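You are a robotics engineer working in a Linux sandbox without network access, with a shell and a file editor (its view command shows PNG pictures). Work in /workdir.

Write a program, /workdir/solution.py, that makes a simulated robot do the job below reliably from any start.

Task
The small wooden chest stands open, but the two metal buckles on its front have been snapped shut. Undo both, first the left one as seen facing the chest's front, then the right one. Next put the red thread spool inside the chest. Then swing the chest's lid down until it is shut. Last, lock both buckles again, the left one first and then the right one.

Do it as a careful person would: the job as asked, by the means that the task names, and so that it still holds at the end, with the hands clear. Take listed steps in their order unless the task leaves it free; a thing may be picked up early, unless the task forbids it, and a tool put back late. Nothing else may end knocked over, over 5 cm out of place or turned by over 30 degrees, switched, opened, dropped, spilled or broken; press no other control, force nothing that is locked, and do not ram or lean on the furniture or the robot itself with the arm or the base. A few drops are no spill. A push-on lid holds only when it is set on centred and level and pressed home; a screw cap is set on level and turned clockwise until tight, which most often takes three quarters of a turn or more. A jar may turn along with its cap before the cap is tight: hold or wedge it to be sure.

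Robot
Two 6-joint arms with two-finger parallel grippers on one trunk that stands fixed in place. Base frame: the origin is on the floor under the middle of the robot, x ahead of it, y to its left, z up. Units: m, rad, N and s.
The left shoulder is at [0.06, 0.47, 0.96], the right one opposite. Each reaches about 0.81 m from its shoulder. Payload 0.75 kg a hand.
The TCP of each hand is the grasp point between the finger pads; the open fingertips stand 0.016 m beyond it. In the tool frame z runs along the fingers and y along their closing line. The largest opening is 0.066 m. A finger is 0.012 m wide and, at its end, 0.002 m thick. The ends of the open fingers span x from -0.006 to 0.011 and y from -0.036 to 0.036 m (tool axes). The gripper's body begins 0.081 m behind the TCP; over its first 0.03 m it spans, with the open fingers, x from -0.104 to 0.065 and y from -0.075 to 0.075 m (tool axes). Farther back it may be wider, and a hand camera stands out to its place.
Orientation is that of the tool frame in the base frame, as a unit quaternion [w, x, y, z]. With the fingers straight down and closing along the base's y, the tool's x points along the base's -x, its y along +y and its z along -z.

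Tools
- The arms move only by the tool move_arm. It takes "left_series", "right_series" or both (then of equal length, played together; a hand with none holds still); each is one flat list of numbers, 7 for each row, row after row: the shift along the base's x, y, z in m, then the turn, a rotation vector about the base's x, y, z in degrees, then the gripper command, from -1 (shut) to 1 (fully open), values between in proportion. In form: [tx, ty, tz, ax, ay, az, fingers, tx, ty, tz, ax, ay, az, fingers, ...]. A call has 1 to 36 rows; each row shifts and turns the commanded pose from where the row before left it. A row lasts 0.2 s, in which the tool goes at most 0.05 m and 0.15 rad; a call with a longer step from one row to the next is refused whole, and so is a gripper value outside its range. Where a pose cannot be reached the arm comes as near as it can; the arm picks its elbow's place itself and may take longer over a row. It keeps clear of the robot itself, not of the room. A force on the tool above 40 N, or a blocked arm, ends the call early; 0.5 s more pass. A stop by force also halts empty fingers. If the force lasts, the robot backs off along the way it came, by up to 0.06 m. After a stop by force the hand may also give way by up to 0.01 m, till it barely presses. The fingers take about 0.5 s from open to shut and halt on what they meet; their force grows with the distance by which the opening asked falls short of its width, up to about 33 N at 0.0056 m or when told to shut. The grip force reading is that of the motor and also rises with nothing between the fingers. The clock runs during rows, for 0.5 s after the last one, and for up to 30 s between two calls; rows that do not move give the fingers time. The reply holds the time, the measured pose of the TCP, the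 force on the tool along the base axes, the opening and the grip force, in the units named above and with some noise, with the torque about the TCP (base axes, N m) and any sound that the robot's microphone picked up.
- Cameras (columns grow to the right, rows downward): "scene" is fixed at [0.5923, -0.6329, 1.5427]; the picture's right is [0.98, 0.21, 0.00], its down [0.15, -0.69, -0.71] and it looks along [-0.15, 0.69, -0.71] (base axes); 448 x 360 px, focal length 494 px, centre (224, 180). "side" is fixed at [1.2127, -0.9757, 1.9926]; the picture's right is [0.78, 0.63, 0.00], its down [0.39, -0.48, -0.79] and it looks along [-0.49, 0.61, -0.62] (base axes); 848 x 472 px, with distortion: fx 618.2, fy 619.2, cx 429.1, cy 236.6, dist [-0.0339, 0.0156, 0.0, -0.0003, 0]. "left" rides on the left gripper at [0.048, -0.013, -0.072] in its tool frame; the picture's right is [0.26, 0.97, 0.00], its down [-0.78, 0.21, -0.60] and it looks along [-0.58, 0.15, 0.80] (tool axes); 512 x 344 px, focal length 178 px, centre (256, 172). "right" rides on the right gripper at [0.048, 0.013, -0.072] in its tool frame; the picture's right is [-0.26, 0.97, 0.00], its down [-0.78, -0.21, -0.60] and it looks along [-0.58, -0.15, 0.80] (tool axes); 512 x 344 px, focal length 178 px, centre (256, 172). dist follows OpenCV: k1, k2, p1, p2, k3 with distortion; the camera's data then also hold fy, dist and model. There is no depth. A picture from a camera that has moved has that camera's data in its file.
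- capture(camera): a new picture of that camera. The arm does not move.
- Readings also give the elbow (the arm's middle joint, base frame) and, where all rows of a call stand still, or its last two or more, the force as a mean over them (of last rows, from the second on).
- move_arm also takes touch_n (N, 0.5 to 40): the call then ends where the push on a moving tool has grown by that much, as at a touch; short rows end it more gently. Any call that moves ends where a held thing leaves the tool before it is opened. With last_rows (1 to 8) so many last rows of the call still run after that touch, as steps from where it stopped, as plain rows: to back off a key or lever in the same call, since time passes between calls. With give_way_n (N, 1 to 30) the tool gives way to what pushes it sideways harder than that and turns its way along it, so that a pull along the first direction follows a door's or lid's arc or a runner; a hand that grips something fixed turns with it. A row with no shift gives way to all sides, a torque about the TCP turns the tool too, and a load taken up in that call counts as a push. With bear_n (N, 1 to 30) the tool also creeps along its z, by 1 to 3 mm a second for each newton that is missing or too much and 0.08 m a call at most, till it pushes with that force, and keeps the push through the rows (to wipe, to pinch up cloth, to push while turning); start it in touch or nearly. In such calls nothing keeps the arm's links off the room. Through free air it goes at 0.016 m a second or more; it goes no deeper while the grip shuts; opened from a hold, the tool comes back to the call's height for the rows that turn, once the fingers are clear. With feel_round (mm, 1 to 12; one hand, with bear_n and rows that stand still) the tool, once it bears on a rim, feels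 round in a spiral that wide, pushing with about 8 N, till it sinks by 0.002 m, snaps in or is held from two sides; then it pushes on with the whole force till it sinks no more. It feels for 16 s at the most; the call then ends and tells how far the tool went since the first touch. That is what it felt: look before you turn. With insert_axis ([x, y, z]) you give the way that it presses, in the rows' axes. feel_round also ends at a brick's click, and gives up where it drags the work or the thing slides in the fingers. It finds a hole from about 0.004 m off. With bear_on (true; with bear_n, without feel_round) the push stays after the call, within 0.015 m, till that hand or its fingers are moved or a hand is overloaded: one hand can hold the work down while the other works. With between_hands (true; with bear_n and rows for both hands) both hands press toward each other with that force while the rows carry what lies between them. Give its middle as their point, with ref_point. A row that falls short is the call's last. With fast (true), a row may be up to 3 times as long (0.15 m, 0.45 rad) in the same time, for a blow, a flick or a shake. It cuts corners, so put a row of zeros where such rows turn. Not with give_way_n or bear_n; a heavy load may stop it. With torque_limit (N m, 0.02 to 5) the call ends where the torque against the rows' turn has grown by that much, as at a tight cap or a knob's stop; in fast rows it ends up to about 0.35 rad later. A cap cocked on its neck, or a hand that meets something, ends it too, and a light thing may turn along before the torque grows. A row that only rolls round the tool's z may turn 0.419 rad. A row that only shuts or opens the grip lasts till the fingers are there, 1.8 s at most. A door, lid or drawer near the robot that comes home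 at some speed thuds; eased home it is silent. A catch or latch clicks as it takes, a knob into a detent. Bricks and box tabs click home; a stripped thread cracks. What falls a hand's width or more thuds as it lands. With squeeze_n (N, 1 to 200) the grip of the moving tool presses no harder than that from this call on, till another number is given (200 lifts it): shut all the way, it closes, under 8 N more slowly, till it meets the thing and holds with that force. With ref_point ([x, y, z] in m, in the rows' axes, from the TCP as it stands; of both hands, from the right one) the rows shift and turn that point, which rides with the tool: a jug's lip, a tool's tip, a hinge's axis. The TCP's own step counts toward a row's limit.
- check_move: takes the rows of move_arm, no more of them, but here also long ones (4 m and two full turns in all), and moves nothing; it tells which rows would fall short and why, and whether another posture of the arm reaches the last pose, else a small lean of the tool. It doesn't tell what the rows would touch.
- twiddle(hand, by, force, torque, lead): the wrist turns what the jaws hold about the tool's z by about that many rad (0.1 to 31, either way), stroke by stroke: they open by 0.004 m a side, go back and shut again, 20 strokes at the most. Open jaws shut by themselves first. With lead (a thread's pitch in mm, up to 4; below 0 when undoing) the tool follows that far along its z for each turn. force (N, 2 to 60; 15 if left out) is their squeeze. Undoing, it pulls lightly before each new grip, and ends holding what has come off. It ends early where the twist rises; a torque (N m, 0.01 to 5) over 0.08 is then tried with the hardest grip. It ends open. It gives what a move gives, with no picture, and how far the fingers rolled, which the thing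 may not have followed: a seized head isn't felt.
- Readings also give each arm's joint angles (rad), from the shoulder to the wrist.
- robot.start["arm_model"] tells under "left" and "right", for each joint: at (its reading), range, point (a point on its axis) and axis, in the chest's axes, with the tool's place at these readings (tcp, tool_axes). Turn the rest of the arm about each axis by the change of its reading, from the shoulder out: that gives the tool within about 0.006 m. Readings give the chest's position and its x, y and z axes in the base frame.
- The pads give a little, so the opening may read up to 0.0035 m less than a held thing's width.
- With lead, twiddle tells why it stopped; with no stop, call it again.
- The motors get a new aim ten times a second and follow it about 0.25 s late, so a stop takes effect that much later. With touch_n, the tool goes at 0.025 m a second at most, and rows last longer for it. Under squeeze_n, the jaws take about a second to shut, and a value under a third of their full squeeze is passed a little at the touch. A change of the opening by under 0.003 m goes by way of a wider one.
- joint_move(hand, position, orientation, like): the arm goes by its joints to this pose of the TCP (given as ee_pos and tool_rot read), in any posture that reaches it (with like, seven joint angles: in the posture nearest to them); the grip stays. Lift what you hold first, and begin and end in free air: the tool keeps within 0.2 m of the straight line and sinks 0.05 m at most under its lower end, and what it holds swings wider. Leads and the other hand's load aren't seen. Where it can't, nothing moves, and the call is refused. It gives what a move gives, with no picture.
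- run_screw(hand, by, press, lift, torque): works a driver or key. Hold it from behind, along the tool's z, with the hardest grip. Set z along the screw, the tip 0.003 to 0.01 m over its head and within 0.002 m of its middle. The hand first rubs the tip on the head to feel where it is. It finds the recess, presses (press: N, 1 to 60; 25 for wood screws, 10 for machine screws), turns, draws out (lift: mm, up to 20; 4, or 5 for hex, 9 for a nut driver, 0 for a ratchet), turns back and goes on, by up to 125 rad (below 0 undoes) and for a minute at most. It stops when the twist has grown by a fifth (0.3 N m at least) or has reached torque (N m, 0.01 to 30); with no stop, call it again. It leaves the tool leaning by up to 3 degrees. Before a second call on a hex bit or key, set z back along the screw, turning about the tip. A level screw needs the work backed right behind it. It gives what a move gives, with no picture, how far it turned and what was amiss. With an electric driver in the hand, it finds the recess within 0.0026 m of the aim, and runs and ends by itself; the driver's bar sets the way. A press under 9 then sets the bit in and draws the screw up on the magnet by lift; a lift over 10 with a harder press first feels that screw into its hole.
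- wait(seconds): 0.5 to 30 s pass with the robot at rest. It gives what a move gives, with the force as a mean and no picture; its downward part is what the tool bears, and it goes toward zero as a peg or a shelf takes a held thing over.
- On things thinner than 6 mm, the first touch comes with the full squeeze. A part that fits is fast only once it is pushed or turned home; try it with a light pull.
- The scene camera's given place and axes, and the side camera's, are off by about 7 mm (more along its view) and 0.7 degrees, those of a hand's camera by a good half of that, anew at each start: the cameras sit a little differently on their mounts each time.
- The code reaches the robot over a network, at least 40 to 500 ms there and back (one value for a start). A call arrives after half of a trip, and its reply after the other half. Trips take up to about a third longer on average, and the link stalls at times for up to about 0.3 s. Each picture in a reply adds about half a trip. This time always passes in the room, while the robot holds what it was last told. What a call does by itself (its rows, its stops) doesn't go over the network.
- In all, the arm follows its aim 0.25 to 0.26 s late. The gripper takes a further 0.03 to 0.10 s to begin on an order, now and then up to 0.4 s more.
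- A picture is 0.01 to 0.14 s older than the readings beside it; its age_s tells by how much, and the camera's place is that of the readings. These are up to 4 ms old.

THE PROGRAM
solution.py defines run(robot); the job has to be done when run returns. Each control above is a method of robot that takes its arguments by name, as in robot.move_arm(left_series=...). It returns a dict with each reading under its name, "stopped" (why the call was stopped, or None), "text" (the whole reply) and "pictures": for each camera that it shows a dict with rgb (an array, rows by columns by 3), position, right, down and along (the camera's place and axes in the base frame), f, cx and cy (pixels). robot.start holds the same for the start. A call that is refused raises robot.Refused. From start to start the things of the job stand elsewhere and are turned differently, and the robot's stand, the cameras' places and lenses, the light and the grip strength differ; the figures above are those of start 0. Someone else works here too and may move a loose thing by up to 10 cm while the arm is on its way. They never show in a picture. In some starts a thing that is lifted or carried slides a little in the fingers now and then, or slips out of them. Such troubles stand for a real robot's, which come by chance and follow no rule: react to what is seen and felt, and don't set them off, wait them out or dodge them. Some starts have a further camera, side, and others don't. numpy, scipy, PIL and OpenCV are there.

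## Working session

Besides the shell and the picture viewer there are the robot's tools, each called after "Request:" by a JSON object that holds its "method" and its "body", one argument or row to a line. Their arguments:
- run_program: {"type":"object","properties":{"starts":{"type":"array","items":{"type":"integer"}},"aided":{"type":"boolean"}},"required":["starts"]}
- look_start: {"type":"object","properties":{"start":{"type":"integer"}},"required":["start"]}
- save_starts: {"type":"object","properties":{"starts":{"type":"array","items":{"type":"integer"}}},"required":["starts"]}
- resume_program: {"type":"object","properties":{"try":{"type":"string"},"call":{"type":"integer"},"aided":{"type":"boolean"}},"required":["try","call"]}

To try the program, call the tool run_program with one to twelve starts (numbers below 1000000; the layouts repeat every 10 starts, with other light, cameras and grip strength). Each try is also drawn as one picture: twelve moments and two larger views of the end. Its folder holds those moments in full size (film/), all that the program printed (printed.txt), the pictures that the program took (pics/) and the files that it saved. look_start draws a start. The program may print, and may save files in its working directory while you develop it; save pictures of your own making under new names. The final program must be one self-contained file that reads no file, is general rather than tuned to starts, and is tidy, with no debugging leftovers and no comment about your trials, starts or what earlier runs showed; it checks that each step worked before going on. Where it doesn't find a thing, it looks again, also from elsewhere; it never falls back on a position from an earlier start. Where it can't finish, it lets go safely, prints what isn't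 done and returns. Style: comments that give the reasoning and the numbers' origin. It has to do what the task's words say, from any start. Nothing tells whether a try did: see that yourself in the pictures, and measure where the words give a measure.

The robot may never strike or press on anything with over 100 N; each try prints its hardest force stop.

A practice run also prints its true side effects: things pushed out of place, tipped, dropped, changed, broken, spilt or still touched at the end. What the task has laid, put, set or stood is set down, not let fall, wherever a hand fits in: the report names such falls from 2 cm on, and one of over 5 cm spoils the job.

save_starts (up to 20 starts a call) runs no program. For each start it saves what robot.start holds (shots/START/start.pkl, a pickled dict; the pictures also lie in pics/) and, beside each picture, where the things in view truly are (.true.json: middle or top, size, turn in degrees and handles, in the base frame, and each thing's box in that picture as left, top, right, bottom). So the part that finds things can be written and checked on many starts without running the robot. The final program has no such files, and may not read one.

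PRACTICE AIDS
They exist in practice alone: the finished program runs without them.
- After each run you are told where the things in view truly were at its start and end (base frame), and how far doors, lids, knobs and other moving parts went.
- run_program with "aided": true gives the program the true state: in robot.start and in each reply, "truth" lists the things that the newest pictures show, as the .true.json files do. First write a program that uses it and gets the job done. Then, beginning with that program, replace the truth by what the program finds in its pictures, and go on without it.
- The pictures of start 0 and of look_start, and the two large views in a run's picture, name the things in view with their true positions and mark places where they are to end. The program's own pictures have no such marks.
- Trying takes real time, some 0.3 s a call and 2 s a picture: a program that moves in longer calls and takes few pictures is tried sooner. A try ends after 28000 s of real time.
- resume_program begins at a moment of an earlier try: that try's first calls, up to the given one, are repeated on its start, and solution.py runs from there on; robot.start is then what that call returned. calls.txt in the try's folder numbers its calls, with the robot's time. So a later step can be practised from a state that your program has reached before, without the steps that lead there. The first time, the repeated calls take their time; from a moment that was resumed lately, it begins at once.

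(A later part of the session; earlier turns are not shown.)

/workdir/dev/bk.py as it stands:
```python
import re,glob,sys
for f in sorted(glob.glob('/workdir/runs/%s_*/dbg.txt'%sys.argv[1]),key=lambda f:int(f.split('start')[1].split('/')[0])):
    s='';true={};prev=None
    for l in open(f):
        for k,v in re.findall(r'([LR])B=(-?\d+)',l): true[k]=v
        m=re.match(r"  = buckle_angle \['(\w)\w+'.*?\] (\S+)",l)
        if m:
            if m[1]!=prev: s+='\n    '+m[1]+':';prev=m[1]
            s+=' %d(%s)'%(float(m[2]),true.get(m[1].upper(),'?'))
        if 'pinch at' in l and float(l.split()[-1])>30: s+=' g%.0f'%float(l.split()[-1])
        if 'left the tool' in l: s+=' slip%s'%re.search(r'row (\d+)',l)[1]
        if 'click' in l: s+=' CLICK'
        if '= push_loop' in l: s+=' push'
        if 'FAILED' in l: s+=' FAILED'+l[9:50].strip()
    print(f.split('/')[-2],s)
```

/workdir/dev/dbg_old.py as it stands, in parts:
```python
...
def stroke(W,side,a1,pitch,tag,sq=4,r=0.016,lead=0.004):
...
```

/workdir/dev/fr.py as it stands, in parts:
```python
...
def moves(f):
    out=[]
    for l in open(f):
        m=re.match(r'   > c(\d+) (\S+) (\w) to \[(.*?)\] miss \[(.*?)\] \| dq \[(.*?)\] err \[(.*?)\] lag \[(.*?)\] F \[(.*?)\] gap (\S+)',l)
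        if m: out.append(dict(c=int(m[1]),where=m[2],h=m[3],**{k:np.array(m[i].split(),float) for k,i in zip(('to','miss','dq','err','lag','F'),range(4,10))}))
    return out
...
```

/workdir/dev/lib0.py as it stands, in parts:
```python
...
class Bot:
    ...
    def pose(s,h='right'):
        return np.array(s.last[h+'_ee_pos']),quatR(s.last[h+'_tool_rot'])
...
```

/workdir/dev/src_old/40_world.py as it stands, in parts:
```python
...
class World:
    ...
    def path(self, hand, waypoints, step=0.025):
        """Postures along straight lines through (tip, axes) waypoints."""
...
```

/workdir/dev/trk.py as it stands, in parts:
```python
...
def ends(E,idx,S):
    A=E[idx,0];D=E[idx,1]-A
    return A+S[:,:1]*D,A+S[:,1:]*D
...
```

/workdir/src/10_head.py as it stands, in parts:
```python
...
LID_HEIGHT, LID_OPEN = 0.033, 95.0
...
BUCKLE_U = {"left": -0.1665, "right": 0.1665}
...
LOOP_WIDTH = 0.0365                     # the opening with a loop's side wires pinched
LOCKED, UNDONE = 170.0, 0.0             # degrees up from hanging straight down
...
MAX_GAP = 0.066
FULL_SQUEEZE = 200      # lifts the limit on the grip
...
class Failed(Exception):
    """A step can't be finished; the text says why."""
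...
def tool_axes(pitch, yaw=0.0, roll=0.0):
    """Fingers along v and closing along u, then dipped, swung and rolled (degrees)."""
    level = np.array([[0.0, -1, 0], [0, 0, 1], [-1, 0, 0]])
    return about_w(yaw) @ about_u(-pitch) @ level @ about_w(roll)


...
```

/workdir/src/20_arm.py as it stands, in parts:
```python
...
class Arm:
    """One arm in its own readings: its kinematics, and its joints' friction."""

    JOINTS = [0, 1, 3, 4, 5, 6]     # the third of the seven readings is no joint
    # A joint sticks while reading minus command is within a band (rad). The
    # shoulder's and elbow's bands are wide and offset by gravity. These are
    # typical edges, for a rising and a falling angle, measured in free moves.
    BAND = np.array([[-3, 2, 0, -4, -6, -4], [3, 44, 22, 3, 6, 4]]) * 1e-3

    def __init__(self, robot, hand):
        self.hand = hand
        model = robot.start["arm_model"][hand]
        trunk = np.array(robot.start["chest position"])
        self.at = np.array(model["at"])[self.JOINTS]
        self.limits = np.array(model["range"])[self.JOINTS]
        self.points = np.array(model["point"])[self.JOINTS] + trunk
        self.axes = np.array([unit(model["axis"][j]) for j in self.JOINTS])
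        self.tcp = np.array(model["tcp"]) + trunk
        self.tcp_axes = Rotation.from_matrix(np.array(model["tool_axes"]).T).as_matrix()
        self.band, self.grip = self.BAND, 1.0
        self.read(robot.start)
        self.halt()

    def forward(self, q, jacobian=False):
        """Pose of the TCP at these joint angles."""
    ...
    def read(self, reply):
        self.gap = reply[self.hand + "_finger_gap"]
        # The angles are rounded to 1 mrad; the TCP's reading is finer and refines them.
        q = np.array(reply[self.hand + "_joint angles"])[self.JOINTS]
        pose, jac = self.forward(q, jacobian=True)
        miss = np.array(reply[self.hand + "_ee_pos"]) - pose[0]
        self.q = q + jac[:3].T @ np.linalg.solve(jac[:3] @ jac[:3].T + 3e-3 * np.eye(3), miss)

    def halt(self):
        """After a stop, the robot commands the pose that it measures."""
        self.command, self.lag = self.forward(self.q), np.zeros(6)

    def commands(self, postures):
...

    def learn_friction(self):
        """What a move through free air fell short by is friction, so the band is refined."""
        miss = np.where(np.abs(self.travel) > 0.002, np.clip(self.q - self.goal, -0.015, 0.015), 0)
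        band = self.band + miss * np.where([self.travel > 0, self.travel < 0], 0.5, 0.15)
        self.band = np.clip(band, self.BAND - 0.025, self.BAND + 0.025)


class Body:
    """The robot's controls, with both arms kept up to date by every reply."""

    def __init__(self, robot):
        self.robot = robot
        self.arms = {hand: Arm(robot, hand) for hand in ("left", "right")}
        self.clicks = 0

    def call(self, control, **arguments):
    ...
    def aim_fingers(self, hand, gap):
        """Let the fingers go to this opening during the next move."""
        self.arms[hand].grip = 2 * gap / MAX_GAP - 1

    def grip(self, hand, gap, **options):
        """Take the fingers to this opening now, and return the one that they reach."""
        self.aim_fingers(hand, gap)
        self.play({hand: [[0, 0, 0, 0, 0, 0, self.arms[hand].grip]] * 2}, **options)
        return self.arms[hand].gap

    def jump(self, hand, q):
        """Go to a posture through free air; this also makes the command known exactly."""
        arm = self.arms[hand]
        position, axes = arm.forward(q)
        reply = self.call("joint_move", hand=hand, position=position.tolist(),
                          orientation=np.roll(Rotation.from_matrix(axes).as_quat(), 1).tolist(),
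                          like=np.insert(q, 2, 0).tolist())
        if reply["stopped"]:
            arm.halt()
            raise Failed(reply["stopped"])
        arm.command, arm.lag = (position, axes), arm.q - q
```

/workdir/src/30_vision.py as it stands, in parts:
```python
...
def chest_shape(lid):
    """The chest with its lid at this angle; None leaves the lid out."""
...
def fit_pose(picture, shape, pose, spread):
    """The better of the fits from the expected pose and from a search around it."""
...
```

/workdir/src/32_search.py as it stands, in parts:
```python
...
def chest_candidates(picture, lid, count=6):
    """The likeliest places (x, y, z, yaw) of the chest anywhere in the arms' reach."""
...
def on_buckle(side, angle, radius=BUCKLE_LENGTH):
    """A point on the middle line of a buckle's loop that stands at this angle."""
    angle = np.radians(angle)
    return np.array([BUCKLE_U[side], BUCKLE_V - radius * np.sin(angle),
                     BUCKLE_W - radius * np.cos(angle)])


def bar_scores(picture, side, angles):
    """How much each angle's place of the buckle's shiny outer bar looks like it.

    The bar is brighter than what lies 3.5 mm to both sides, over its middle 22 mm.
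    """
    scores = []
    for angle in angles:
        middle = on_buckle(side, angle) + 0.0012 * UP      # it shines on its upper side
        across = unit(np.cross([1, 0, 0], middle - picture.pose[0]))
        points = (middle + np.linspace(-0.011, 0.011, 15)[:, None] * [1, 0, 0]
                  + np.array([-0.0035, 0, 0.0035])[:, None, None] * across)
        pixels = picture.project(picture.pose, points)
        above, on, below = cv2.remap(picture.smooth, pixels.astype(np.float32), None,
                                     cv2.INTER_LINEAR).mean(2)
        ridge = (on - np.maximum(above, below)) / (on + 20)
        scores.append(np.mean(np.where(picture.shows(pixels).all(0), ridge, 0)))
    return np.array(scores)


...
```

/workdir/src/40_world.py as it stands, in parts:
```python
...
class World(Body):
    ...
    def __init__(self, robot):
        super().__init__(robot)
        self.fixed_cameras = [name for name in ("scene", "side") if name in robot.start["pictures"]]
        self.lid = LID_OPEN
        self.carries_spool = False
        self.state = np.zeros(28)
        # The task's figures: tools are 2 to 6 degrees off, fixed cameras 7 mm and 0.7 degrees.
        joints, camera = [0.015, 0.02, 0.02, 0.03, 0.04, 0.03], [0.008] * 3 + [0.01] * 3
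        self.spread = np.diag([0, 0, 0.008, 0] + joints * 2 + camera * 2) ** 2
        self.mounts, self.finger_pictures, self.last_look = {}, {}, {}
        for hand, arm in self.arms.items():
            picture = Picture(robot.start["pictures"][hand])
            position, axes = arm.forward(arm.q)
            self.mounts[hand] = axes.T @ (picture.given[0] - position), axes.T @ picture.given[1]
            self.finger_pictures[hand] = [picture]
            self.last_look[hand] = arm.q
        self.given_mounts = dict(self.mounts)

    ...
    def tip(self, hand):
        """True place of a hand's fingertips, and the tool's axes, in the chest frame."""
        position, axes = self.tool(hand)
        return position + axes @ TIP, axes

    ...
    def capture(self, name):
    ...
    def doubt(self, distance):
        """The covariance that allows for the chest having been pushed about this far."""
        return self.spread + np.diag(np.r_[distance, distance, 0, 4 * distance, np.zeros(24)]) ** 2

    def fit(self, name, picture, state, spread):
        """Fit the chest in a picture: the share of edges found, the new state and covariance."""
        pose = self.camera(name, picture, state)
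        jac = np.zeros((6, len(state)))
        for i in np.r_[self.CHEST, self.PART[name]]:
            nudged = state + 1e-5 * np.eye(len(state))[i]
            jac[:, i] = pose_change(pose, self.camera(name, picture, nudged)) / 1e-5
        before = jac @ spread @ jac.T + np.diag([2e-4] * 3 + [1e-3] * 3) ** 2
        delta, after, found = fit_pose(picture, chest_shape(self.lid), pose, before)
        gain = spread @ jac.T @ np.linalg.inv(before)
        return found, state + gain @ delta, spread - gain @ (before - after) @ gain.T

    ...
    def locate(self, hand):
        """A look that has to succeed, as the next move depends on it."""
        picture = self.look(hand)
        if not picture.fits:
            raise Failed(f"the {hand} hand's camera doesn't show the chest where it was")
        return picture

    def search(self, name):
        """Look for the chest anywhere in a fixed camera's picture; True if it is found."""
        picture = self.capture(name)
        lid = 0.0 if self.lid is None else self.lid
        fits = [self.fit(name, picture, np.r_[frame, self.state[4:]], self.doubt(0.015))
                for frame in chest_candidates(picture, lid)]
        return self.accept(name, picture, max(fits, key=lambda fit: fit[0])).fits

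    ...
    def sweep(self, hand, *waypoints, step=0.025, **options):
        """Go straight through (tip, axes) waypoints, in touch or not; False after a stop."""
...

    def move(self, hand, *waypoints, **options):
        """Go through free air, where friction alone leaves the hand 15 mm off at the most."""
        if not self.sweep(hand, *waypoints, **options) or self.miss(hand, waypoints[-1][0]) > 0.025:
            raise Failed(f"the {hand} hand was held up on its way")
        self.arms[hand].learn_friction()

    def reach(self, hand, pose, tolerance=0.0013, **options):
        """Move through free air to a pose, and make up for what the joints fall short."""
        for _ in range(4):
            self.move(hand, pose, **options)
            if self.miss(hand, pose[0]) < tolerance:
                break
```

```bash
cd /workdir; cut -c1-200 runs/014_start3/dbg.txt | sed -n 150,240p | grep -v '^      fit' | sed 's/C(0.5.*//' | cut -c1-120; python3 dev/bk.py 014
```

```text
29 c115 t163 lid_angle scene | L=-0 LB=3 LLS=0 RB=2 RLS=-4 
  = lid_angle [] 1.0
   > c116 swing_buckle r to [-166.5 -170.   170. ] miss [-0.   0.8  2.4] | dq [  638   371  -396 -1071   224  1435] err 
   > c117 buckle_angle r to [-166.5 -138.   130. ] miss [-0.5  0.7  1.5] | dq [ -30  147 -102  -23  -50    7] err [ 2  1
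30 c118 t172 buckle_angle right tip [-167.  -137.3  131.5] gap 65.7 | L=-0 LB=3 LLS=0 RB=2 RLS=-4 
   > c119 buckle_angle r to [-166.5 -138.    75. ] miss [ 0.3 -0.1 -0.3] | dq [  -4   95   34 -209  -91  237] err [ -3  
31 c120 t174 buckle_angle right tip [-166.2 -138.1   74.7] gap 65.7 | L=-0 LB=3 LLS=0 RB=2 RLS=-4 
  = buckle_angle ['left'] 5.0
   > c121 line_up r to [-166.5 -107.3   51.9] miss [-1.  -0.2  0.1] | dq [ -23  128 -161   56    9  -82] err [  1   1  -
32 c122 t176 line_up right tip [-167.5 -107.4   52. ] gap 50.2 | L=-0 LB=3 LLS=0 RB=2 RLS=-4 
   > c123 line_up r to [-166.5  -92.3   46.9] miss [-0.6  1.  -1.1] | dq [-12  53 -85  49  16 -71] err [  0   7 -14  20 
   > c124 line_up r to [-166.5  -92.3   46.9] miss [ 0.3  0.3 -3.3] | dq [  0  -7  14 -20 -10  12] err [ 0  8 -6 -1  4  
   > c125 line_up r to [-166.5  -92.3   46.9] miss [ 0.5 -0.  -3.4] | dq [ 0 -8  6  0 -4  0] err [ 0  8 -5  0  5  0] lag
   > c126 line_up r to [-166.5  -92.3   46.9] miss [ 0.  -1.5 -4.2] | dq [ 0 -8  5  0 -5  0] err [ -2   3   8   5 -11  -
      pinch at [-166.8  -94.    44. ] gap 37.3
   ! 128 move_arm pull_loop t 184.4 ['stopped in row 5 (right hand): the held thing left the tool; the commanded pose is
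   > c128 pull_loop r to [-166.5 -108.2   76.2] miss [  0.    2.8 -23.1] | dq [  12 -100   78   14   25   -9] err [ -2  
  = pull_loop ['left', 5.0, 118.0] None
   > c130 swing_buckle r to [-167.2 -123.9   60.3] miss [-2.2  6.6 12.9] | dq [ 17 -64 108 -89 -16 101] err [  0  -7 -23
   > c131 buckle_angle r to [-166.5 -138.   130. ] miss [-2.   7.  13.9] | dq [  11 -152   55  188   85 -199] err [  0  
33 c132 t188 buckle_angle right tip [-168.5 -131.   143.9] gap 65.8 | L=-0 LB=20 LLS=0 RB=2 RLS=-4 
   > c133 buckle_angle r to [-166.5 -138.    75. ] miss [-0.3  1.9 10.8] | dq [   2  100   54 -187  -79  218] err [  0 -
34 c134 t189 buckle_angle right tip [-166.8 -136.1   85.8] gap 65.8 | L=-0 LB=20 LLS=0 RB=2 RLS=-4 
  = buckle_angle ['left'] 25.0
   > c135 line_up r to [-166.5 -112.6   53.3] miss [-0.1  1.   7.8] | dq [ -23  126 -131   74   -3  -91] err [  0 -15   
35 c136 t191 line_up right tip [-166.6 -111.7   61.2] gap 50.1 | L=-0 LB=20 LLS=0 RB=2 RLS=-4 
   > c137 line_up r to [-166.5  -97.6   48.3] miss [-0.9  2.8  3.8] | dq [ -13   66  -93   93   16 -106] err [ -3  -3  -
   > c138 line_up r to [-166.5  -97.7   48.3] miss [ 1.6 -0.7 -1.4] | dq [ 3  3  2  7 14 -7] err [ -2   0   1  10   4 -1
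   > c139 line_up r to [-166.5  -97.6   48.3] miss [ 1.1 -0.6 -1.6] | dq [  2   0  -1 -10  -4  13] err [-1  1  3  0 -1 -
   > c140 line_up r to [-166.5  -97.6   48.3] miss [-1.2  1.3  1.1] | dq [ 1 -1 -3  0  0  4] err [-1  1 -5  5 -5 -9] lag
      pinch at [-167.3  -94.6   50.7] gap 36.4
   ! 142 move_arm pull_loop t 199.5 ['stopped in row 5 (right hand): the held thing left the tool; the commanded pose is
   > c142 pull_loop r to [-166.5 -106.9   75.9] miss [ -0.6   1.  -11.4] | dq [ 10 -79  56  38  32 -39] err [  1  22   4
  = pull_loop ['left', 25.0, 118.0] None
   > c144 swing_buckle r to [-167.8 -125.4   69.8] miss [-1.3  1.5  3.9] | dq [ 18 -62  98 -62  -4  73] err [ -1  -3  -7
   > c145 buckle_angle r to [-166.5 -138.   130. ] miss [0.8 3.  4.8] | dq [  10 -134   36  138   80 -156] err [-4 -2 -9
36 c146 t203 buckle_angle right tip [-165.7 -135.   134.8] gap 66.1 | L=-0 LB=35 LLS=0 RB=2 RLS=-4 
   > c147 buckle_angle r to [-166.5 -138.    75. ] miss [ 0.3 -1.5 -1.7] | dq [   4   95   46 -210  -85  232] err [  0  
37 c148 t205 buckle_angle right tip [-166.2 -139.5   73.3] gap 66.1 | L=-0 LB=35 LLS=0 RB=2 RLS=-4 
  = buckle_angle ['left'] 31.0
   > c149 line_up r to [-166.5 -114.1   54.1] miss [ 0.7  0.1 -0. ] | dq [ -20  104 -127   57   -1  -83] err [-3 -2  3  
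38 c150 t206 line_up right tip [-165.8 -114.1   54.1] gap 49.8 | L=-0 LB=35 LLS=0 RB=2 RLS=-4 
   > c151 line_up r to [-166.5  -99.1   49.1] miss [-1.4  0.3 -0.2] | dq [-10  53 -87  60  18 -82] err [ 0  1 -3 12 -4 -
   > c152 line_up r to [-166.5  -99.1   49.1] miss [ 0.3 -0.7 -4. ] | dq [  0  -1   3 -12   4   9] err [-1  6 -1  8 -1  
   > c153 line_up r to [-166.5  -99.1   49.1] miss [ 1.5 -1.3 -2.3] | dq [ 1 -6  1 -8  1  0] err [ -2   1   0  17   6 -1
   > c154 line_up r to [-166.5  -99.1   49.1] miss [1.2 0.7 0.1] | dq [  1  -1   0 -17  -6  14] err [ -1   1   0 -11   1
      pinch at [-166.7  -98.6   50.2] gap 37.4
   > c156 pull_loop r to [-166.5 -106.5   75.7] miss [-0.2  3.3  2.7] | dq [  7 -68  36  43  31 -39] err [ -2   4 -15   
  = pull_loop ['left', 31.0, 118.0] None
   > c158 swing_buckle r to [-166.1 -122.9   85. ] miss [-0.2  2.4  2.1] | dq [ 15 -65 103 -57 -15  72] err [ -3   2  -9
   > c159 buckle_angle r to [-166.5 -138.   130. ] miss [-0.1  2.   1.8] | dq [  17 -116   53   80   61  -78] err [ 0  2
39 c160 t219 buckle_angle right tip [-166.6 -136.   131.8] gap 65.9 | L=-0 LB=128 LLS=0 RB=2 RLS=-4 
   > c161 buckle_angle r to [-166.5 -138.    75. ] miss [ 0.3 -1.8 -3.9] | dq [  -1   91   44 -195  -90  220] err [  2  
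40 c162 t220 buckle_angle right tip [-166.2 -139.8   71.1] gap 65.9 | L=-0 LB=128 LLS=0 RB=2 RLS=-4 
  = buckle_angle ['left'] 124.0
   > c163 line_up r to [-166.5 -129.6   66.3] miss [0.7 1.6 0.7] | dq [ -9  34 -45  21  -6 -22] err [-2  2 -4 -2 -1  0] 
41 c164 t222 line_up right tip [-165.8 -128.    67.1] gap 49.9 | L=-0 LB=128 LLS=0 RB=2 RLS=-4 
   > c166 line_up r to [-166.5 -114.6   61.3] miss [-0.6  0.2  0.1] | dq [-10  48 -75  64  13 -72] err [  0   0   3 -12 
   ! 167 move_arm push_loop t 227.1 ['heard: click']
   > c167 push_loop r to [-166.5  -98.    76.3] miss [-1.4 -0.2 -0.2] | dq [ -14   22 -103  145   52 -163] err [ 2  1 -2
  = push_loop ['left', 124.0, 172.0] None
   > c168 swing_buckle r to [-167.9 -118.2   81.1] miss [-0.4  1.5  1. ] | dq [ 17 -67 112 -80 -20  98] err [ -1   2  -9
   > c169 buckle_angle r to [-166.5 -138.   130. ] miss [-0.2  3.   2.5] | dq [  16 -139   81   67   53  -64] err [ -4  
42 c170 t229 buckle_angle right tip [-166.7 -135.   132.5] gap 65.8 | L=-0 LB=170 LLS=0 RB=2 RLS=-4 
   > c171 buckle_angle r to [-166.5 -138.    75. ] miss [ 0.1 -2.3 -2.3] | dq [   2   89   49 -212  -86  238] err [ 2 -1
43 c172 t231 buckle_angle right tip [-166.4 -140.3   72.7] gap 65.8 | L=-0 LB=170 LLS=0 RB=2 RLS=-4 
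  = buckle_angle ['left'] 163.0
   > c173 swing_buckle r to [-166.5 -170.   170. ] miss [0.3 0.9 4.1] | dq [  30 -238   61  230  135 -238] err [ -1  -4 
   > c174 swing_buckle r to [ 166.5 -170.   170. ] miss [-3.7  2.3  1.6] | dq [ -769  -109   190  1291  -178 -1732] err 
   > c175 buckle_angle r to [ 166.5 -138.   130. ] miss [-3.6  0.6  0.8] | dq [ 16 148 -88  50 -68 -58] err [ 1  1 -9  6
44 c176 t238 buckle_angle right tip [ 162.9 -137.4  130.8] gap 65.8 | L=-0 LB=170 LLS=0 RB=2 RLS=-4 
   > c177 buckle_angle r to [ 166.5 -138.    75. ] miss [-1.5 -2.7 -1.7] | dq [  -6  102   46  353 -117 -379] err [  0  
45 c178 t240 buckle_angle right tip [ 165.  -140.7   73.3] gap 65.8 | L=-0 LB=170 LLS=0 RB=2 RLS=-4 
  = buckle_angle ['right'] 6.0
014_start1 
    l: 167(170) g37 105(106) push 6(3)
    r: 170(170) g37 117(117) push 3(3)
    l: 8(3) g36 slip6 30(31) g37 slip7 56(62) g37 115(116) CLICK push 166(170)
    r: 7(3) g36 slip6 27(28) g37 slip5 28(29) g37 slip6 29(29) g37 slip5 31(37) g36 slip8 75(77) g38 122(122) CLICK push FAILEDthe right buckle doesn't go all the way
014_start2 
    l: 170(170) g37 109(110) push 4(3)
    r: 170(170) g38 102(102) push 5(5)
    l: 6(3) g36 slip6 25(23) g37 108(109) CLICK push 168(170)
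    r: 7(5) g37 slip6 30(27) g36 slip5 25(26) g37 120(119) push 174(170) push 174(170) push 174(170) push FAILEDthe right buckle doesn't go all the way
014_start3 
    l: 167(170) g37 105(106) push 4(3)
    r: 166(170) g37 104(105) push 4(2)
    l: 5(3) g37 slip5 25(20) g36 slip5 31(35) g37 124(128) CLICK push 163(170)
    r: 6(2) g36 slip6 30(32) g37 122(126) CLICK push 163(170)
014_start4 
    l: 168(170) g37 105(107) push 6(4)
    r: 167(170) g37 slip4 147(148) g38 107(109) push 3(0)
    l: 8(4) g37 slip6 29(35) g38 123(125) FAILEDthe right hand doesn't get to the buckle
014_start6 
    l: 167(170) g38 99(100) push 4(2)
    r: 166(170) g37 slip6 137(138) g37 101(103) push 9(6)
    l: 7(2) g37 slip5 22(21) g36 slip5 24(26) g38 slip3 37(48) g37 128(131) CLICK push 164(170)
    r: 12(6) g36 slip5 24(20) g38 slip7 50(55) g37 115(117) CLICK push 167(170)
014_start7 
    l: 170(170) g37 104(104) push 3(4)
    r: 169(170) g37 110(111) push 5(4)
    l: 7(4) g37 slip8 38(45) g38 124(124) CLICK push 168(170)
    r: 7(4) g37 slip8 33(42) g37 119(119) CLICK push 171(170)
014_start8 
    l: 168(170) g37 104(105) push 4(2)
    r: 170(170) g37 104(104) push 5(5)
    l: 5(2) g37 slip4 5(1) g37 slip6 29(30) g38 slip7 61(65) FAILEDthe right hand doesn't get to the buckle
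014_start9 
    l: 167(170) g38 99(102) push 9(5)
    r: 167(170) g37 104(106) push 9(6)
    l: 9(5) g37 slip5 29(22) g36 slip5 28(29) g38 slip6 55(63) g37 115(118) CLICK push 163(170) FAILEDthe right buckle can't be made out ['run
014_start12 
    l: 169(170) g37 slip4 144(146) g37 109(110) push 3(1)
    r: 170(170) g37 108(108) push 2(0) g50 FAILEDthe fingers missed the right strap ['<mo
014_start15 
    l: 168(170) g37 108(109) push 3(2)
    r: 169(170) g37 104(104) push 3(2)
    l: 5(2) g37 slip8 37(44) g38 slip7 71(74) g37 116(120) CLICK push 163(170)
    r: 5(2) g37 113(115) CLICK push 164(170)
```

View /workdir/runs/014_start3/film.png

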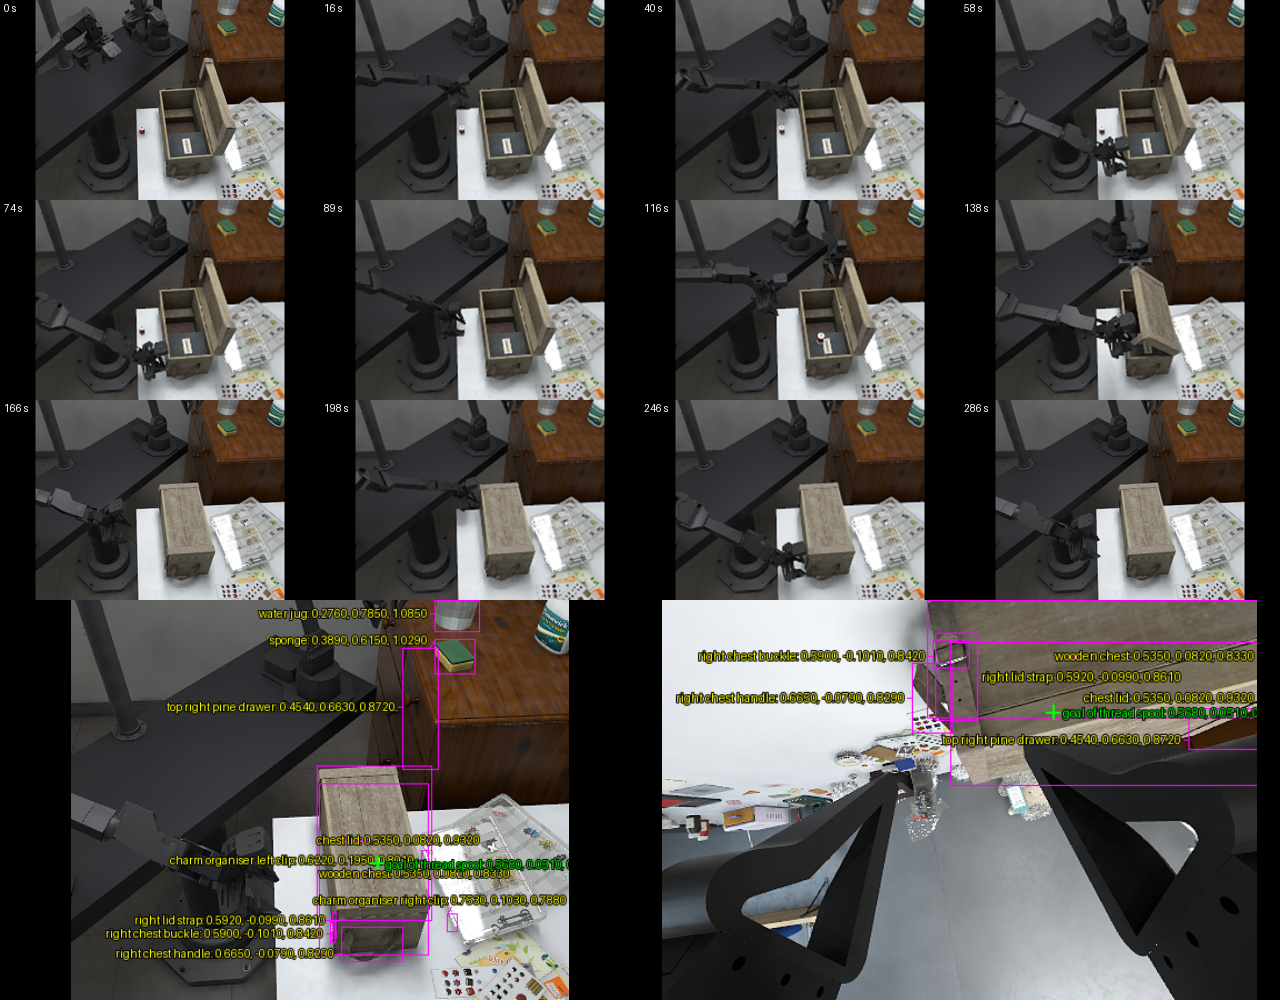

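```bash
cd /workdir; rm -rf dev/src_014; cp -r src dev/src_014
python3 - <<'E'
import re
def sub(f,a,b):
    s=open(f).read(); assert s.count(a)==1,(f,a,s.count(a)); open(f,'w').write(s.replace(a,b))
f='src/20_arm.py'
sub(f,'''    # typical edges, for a rising and a falling angle, measured in free moves.
    BAND = np.array([[-3, 2, 0, -4, -6, -4], [3, 44, 22, 3, 6, 4]]) * 1e-3
''','''    # typical edges, for a rising and a falling angle, measured in free moves.
    BANDS = {"left": np.array([[-2.5, 1, -4, -4, -3, -4], [2.5, 38, 16, 4, 5.5, 4]]) * 1e-3,
             "right": np.array([[-2.5, 5, -4, -4, -3, -4], [2.5, 49, 16, 4, 5.5, 4]]) * 1e-3}
''')
sub(f,"self.band, self.grip = self.BAND, 1.0","self.band, self.grip = self.BANDS[hand], 1.0")
sub(f,'''        """After a stop, the robot commands the pose that it measures."""
        self.command, self.lag = self.forward(self.q), np.zeros(6)
''','''        """After a stop, the robot commands a pose that is close to the measured one."""
        self.command, self.lag, self.command_known = self.forward(self.q), np.zeros(6), False
''')
s=open(f).read()
a=s.index('    def learn_friction'); b=s.index('class Body')
s=s[:a]+'''    def learn_friction(self):
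        """Refine the bands by what a slow move through free air fell short.

        The three wrist joints are left out: their misses are scatter, not friction.
        """
        miss = np.clip(self.q - self.goal, -0.01, 0.01) * (np.abs(self.travel) > 0.004)
        gain = np.where([self.travel > 0, self.travel < 0], 0.3, 0.1) * [1, 1, 1, 0, 0, 0]
        typical = self.BANDS[self.hand]
        self.band = np.clip(self.band + gain * miss, typical - 0.01, typical + 0.01)


'''+s[b:]
open(f,'w').write(s)
sub(f,"        arm.command, arm.lag = (position, axes), arm.q - q\n","        arm.command, arm.lag, arm.command_known = (position, axes), arm.q - q, True\n")

f='src/32_search.py'
sub(f,'''    The bar is brighter than what lies 3.5 mm to both sides, over its middle 22 mm.
    """
''','''    The bar is brighter than what lies 3.5 mm to both sides. Its middle is left out,
    as the tip of the lid's strap can hang over that.
    """
    along = np.r_[np.linspace(-0.012, -0.004, 7), np.linspace(0.004, 0.012, 7)]
''')
sub(f,"np.linspace(-0.011, 0.011, 15)[:, None] * [1, 0, 0]","along[:, None] * [1, 0, 0]")

f='src/40_world.py'
sub(f,'''        self.lid = LID_OPEN
        self.carries_spool = False
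''','''        self.lid = LID_OPEN     # None while its angle isn't known
        self.held = None        # the spool's centre and axis, in tool axes from the fingertips
        self.spool_from = None  # where its foot stood when it was picked up
''')
sub(f,'''        delta, after, found = fit_pose(picture, chest_shape(self.lid), pose, before)
''','''        fits = [fit_pose(picture, chest_shape(lid), pose, before) for lid in self.lids()]
        delta, after, found = max(fits, key=lambda fit: fit[2])
''')
sub(f,'''    def fit(self, name''','''    def lids(self):
        """The lid's angles to fit with. An open lid can be left out; a shut one hides the rim."""
        return (None, 0.0) if self.lid is None else (self.lid,)

    def fit(self, name''')
sub(f,'''        """Look for the chest anywhere in a fixed camera's picture; True if it is found."""
        picture = self.capture(name)
        lid = 0.0 if self.lid is None else self.lid
        fits = [self.fit(name, picture, np.r_[frame, self.state[4:]], self.doubt(0.015))
                for frame in chest_candidates(picture, lid)]
''','''        """Look for the chest anywhere in a camera's picture; True if it is found."""
        picture = self.capture(name)
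        fits = [self.fit(name, picture, np.r_[frame, self.state[4:]], self.doubt(0.015))
                for lid in self.lids() for frame in chest_candidates(picture, lid)]
''')
s=open(f).read()
a=s.index('    def move(self')
s=s[:a]+'''    def move(self, hand, *waypoints, **options):
        """Go through free air, where friction alone leaves the hand 15 mm off at the most."""
        if not self.sweep(hand, *waypoints, **options) or self.miss(hand, waypoints[-1][0]) > 0.025:
            raise Failed(f"the {hand} hand was held up on its way")

    def settle(self, hand):
        """Rows are relative, so what a stop left unknown of the command is set anew."""
        arm = self.arms[hand]
        if not arm.command_known:
            self.jump(hand, arm.goal - arm.lag)

    def reach(self, hand, pose, step=0.01):
        """Close in slowly on a pose through free air; returns the miss that is left."""
        for _ in range(3):
            self.move(hand, pose, step=step)
            self.arms[hand].learn_friction()
            # The arm scatters by 2 mm around its aim, so less can't be made up for.
            if self.miss(hand, pose[0]) < 0.0025:
                break
        return self.miss(hand, pose[0])

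    def holds_spool(self):
        """Fingers that have lost the spool shut to well under its 25 mm."""
        if self.arms["right"].gap < 0.015:
            self.held = None
        return self.held is not None


'''
open(f,'w').write(s)
E
cat > src/50_buckles.py <<'E'
# ---------------------------------------------------------------- the buckles

# The camera hangs under the fingers and the housing stands over them. Dipped by 48
# degrees, the one clears the spool and the other the rim. With the lid shut the
# spool is gone, and at 37 degrees the housing keeps clear of the lid.
BUCKLE_PITCH = {UNDONE: 48, LOCKED: 37}


def buckle_angle(world, side, axes):
    """A buckle's angle, from two heights: from one, two angles can look alike."""
    angles, scores = np.arange(-2.0, 175), 0
    world.aim_fingers("right", MAX_GAP)
    for height in (0.135, 0.08):
        world.move("right", ((BUCKLE_U[side], -0.138, height), axes), squeeze_n=FULL_SQUEEZE)
        world.settle("right")
        scores = scores + bar_scores(world.locate("right"), side, angles)
    if scores.max() < 0.15:     # the bar scores up to 0.5 in each picture, leather under 0.05
        raise Failed(f"the {side} buckle can't be made out")
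    return angles[scores.argmax()]


def arc(side, start, end, offset, axes):
    """Poses that keep this offset from a loop's bar, every 12 degrees (4 mm) of its way."""
    angles = np.linspace(start, end, int(abs(end - start) / 12) + 2)
    return [(on_buckle(side, angle) + offset, axes) for angle in angles]


def line_up(world, pose, gap):
    """Stop 15 mm in front of a pose for a last look, then close in; True if that was near enough."""
    world.aim_fingers("right", 0.05)
    world.move("right", (pose[0] + [0, -0.015, 0.005], pose[1]))
    world.locate("right")
    if gap < 0.05:
        world.grip("right", gap)
    return world.reach("right", pose, step=0.004) < 0.005       # half a fingertip's width


def pull_loop(world, side, start, end, axes):
    """Pinch a loop by its two side wires and swing it; that works where it lies flat."""
    if start < end:     # hanging: the fingertips reach 4.5 mm past its bar
        offset = axes @ [0.001, 0, 0.0045]
    else:               # upright: their upper corners take the wires, 4 mm below the bar
        offset = axes @ [0.0015, 0, 0.003] + [0, 0.0015, -0.004]
    first, *rest = arc(side, start, end, offset, axes)
    if line_up(world, first, 0.05):
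        # A harder grip doesn't let the wires turn in the pads, and shoves the light chest.
        if abs(world.grip("right", 0, squeeze_n=4) - LOOP_WIDTH) < 0.005:
            world.sweep("right", *rest)
        world.grip("right", 0.05)


def push_loop(world, side, start, end, axes):
    """Push a loop that stands out by its bar, with the fingertips 13 mm apart."""
    # Down it goes under the fingers' ends; up on their upper edges, 5 mm from the ends.
    offset = axes @ ([0, 0, -0.002] if end < start else [0.0084, 0, 0.005])
    # The stroke begins 20 degrees (7 mm) short of the bar.
    first, *rest = arc(side, start + 20 * np.sign(start - end), end, offset, axes)
    if line_up(world, first, 0.013):
        world.sweep("right", *rest)


def swing_buckle(world, side, goal):
    """Bring a buckle to LOCKED or UNDONE, looking at it before and after each stroke."""
    axes = tool_axes(BUCKLE_PITCH[goal])
    clear = (BUCKLE_U[side], -0.17, 0.17), axes
    world.move("right", clear)
    clicks, pushes, strokes = world.clicks, 0, 0
    while True:
        angle = buckle_angle(world, side, axes)
        # The angle is seen only to within 12 degrees, so the catch's click has to confirm
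        # a lock. Where that goes unheard, a second push home does.
        if abs(angle - goal) <= 12 and (goal == UNDONE or world.clicks > clicks or pushes > 1):
            world.move("right", clear)
            return
        if strokes == 8:
            raise Failed(f"the {side} buckle doesn't go all the way")
        if goal == UNDONE and angle > 135:
            pull_loop(world, side, angle, 100, axes)
        elif goal == LOCKED and angle < 95:
            pull_loop(world, side, angle, 118, axes)
        else:
            push_loop(world, side, angle, 6 if goal == UNDONE else 172, axes)
            pushes += 1
        strokes += 1
        world.spread = world.doubt(0.001)
        world.sweep("right", (world.tip("right")[0] + [0, -0.02, 0.005], axes))


E
cat > /tmp/t.py <<'E'
import sys; sys.path.insert(0,'/workdir/dev')
E
cat dev/base.py; cat dev/bs.py; cat dev/sp.py
```

```text
import glob
exec(''.join(open(f).read() for f in sorted(glob.glob('/workdir/src/[0-8]*.py'))))
from mont import *
np.set_printoptions(precision=2,suppress=True,linewidth=160)
import json
class FakeRobot:
    def __init__(s,n): s.start=pickle.load(open(f'/workdir/shots/{n}/start.pkl','rb'))
def things(n):
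    out={}
    for f in glob.glob(f'/workdir/shots/{n}/pics/*.true.json'):
        d=json.load(open(f)); d=d['things'] if isinstance(d,dict) else d
        out.update({x['name']:x for x in d})
    return out
def fake_world(n,known=True):
    W=World(FakeRobot(n));T=things(n)
    if known: W.state[:4]=[*T['wooden chest']['centre'][:2],0.76,np.radians(T['wooden chest']['yaw'])]
    return W,T
from base import *
import sys,os
A=np.arange(-2.0,175);rows=[]
for r in sorted(sum([glob.glob('/workdir/runs/%s_*'%x) for x in sys.argv[1:]],[])):
    L=[(t,d) for t,d in load(os.path.basename(r)) if d['where']=='buckle_angle']
    for (t1,a),(t2,b) in zip(L,L[1:]):
        if not(a['tip']['right'][0][2]>0.11>b['tip']['right'][0][2]) or int(t2)-int(t1)!=1: continue
        side='left' if a['tip']['right'][0][0]<0 else 'right';sc=[]
        for d in (a,b):
            p=Picture(d['pictures']['right']);p.pose=d['pose'];p.covered=d['covered'];sc.append(bar_scores(p,side,A))
        s=sc[0]+sc[1];i=s.argmax();true=b['truth'].get(side+' chest buckle',{}).get('now',np.nan)
        rows.append((s.max(),os.path.basename(r),t1,side,true,A[i],sc[0][i],sc[1][i],s[np.abs(A-A[i])>25].max(),p.softness))
rows.sort()
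for x in rows[:14]: print('%.2f %s %s %s true %.0f est %.0f (%.2f %.2f) next %.2f soft %.2f'%x)
e=np.array([x[5]-x[4] for x in rows]);print(len(rows),np.nanmin(e),np.nanmax(e),np.median([x[0] for x in rows]),'least margin',sorted(round(x[0]-x[8],2) for x in rows)[:8])
import re,glob,sys,numpy as np
np.set_printoptions(precision=0,suppress=True)
for f in sorted(glob.glob('/workdir/runs/%s_*/dbg.txt'%sys.argv[1]),key=lambda f:int(f.split('start')[1].split('/')[0])):
    s='';prev=None;pc=None
    for l in open(f):
        m=re.match(r'(\d+) c\d+ t\d+ (\S+).*C\((.*?)\)(?: S\[(.*?)\] tilt (\S+))?',l)
        if m:
            c=np.array(m[3].split(),float)
            if pc is None: pc=c
            if np.linalg.norm((c-pc)*[1,1,.003])>0.007: s+=' CHEST@%s:%s%s'%(m[1],m[2],(c-pc)*[1000,1000,1]);pc=c
            if m[4]:
                p=np.array(m[4].split(),float)
                if prev is None or np.linalg.norm(p-prev)>4: s+=' %s:%s%s/%s'%(m[1],m[2][:8],p,m[5]);prev=p
        if 'spot_spool' in l: s+=' =%s'%re.sub(r'[a-z().,\[\]]|64|  +',' ',l[18:]).split()[:4]
        if 'spool_in_hand' in l: s+=' H'+l[20:].strip()
        if 'pinch at' in l and float(l.split()[-1])<30 and float(l.split(']')[0].split()[-1])<100: s+=' g'+l.split()[-1]
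    print(f.split('/')[-2],s.replace("'",'').replace(',',''))
```

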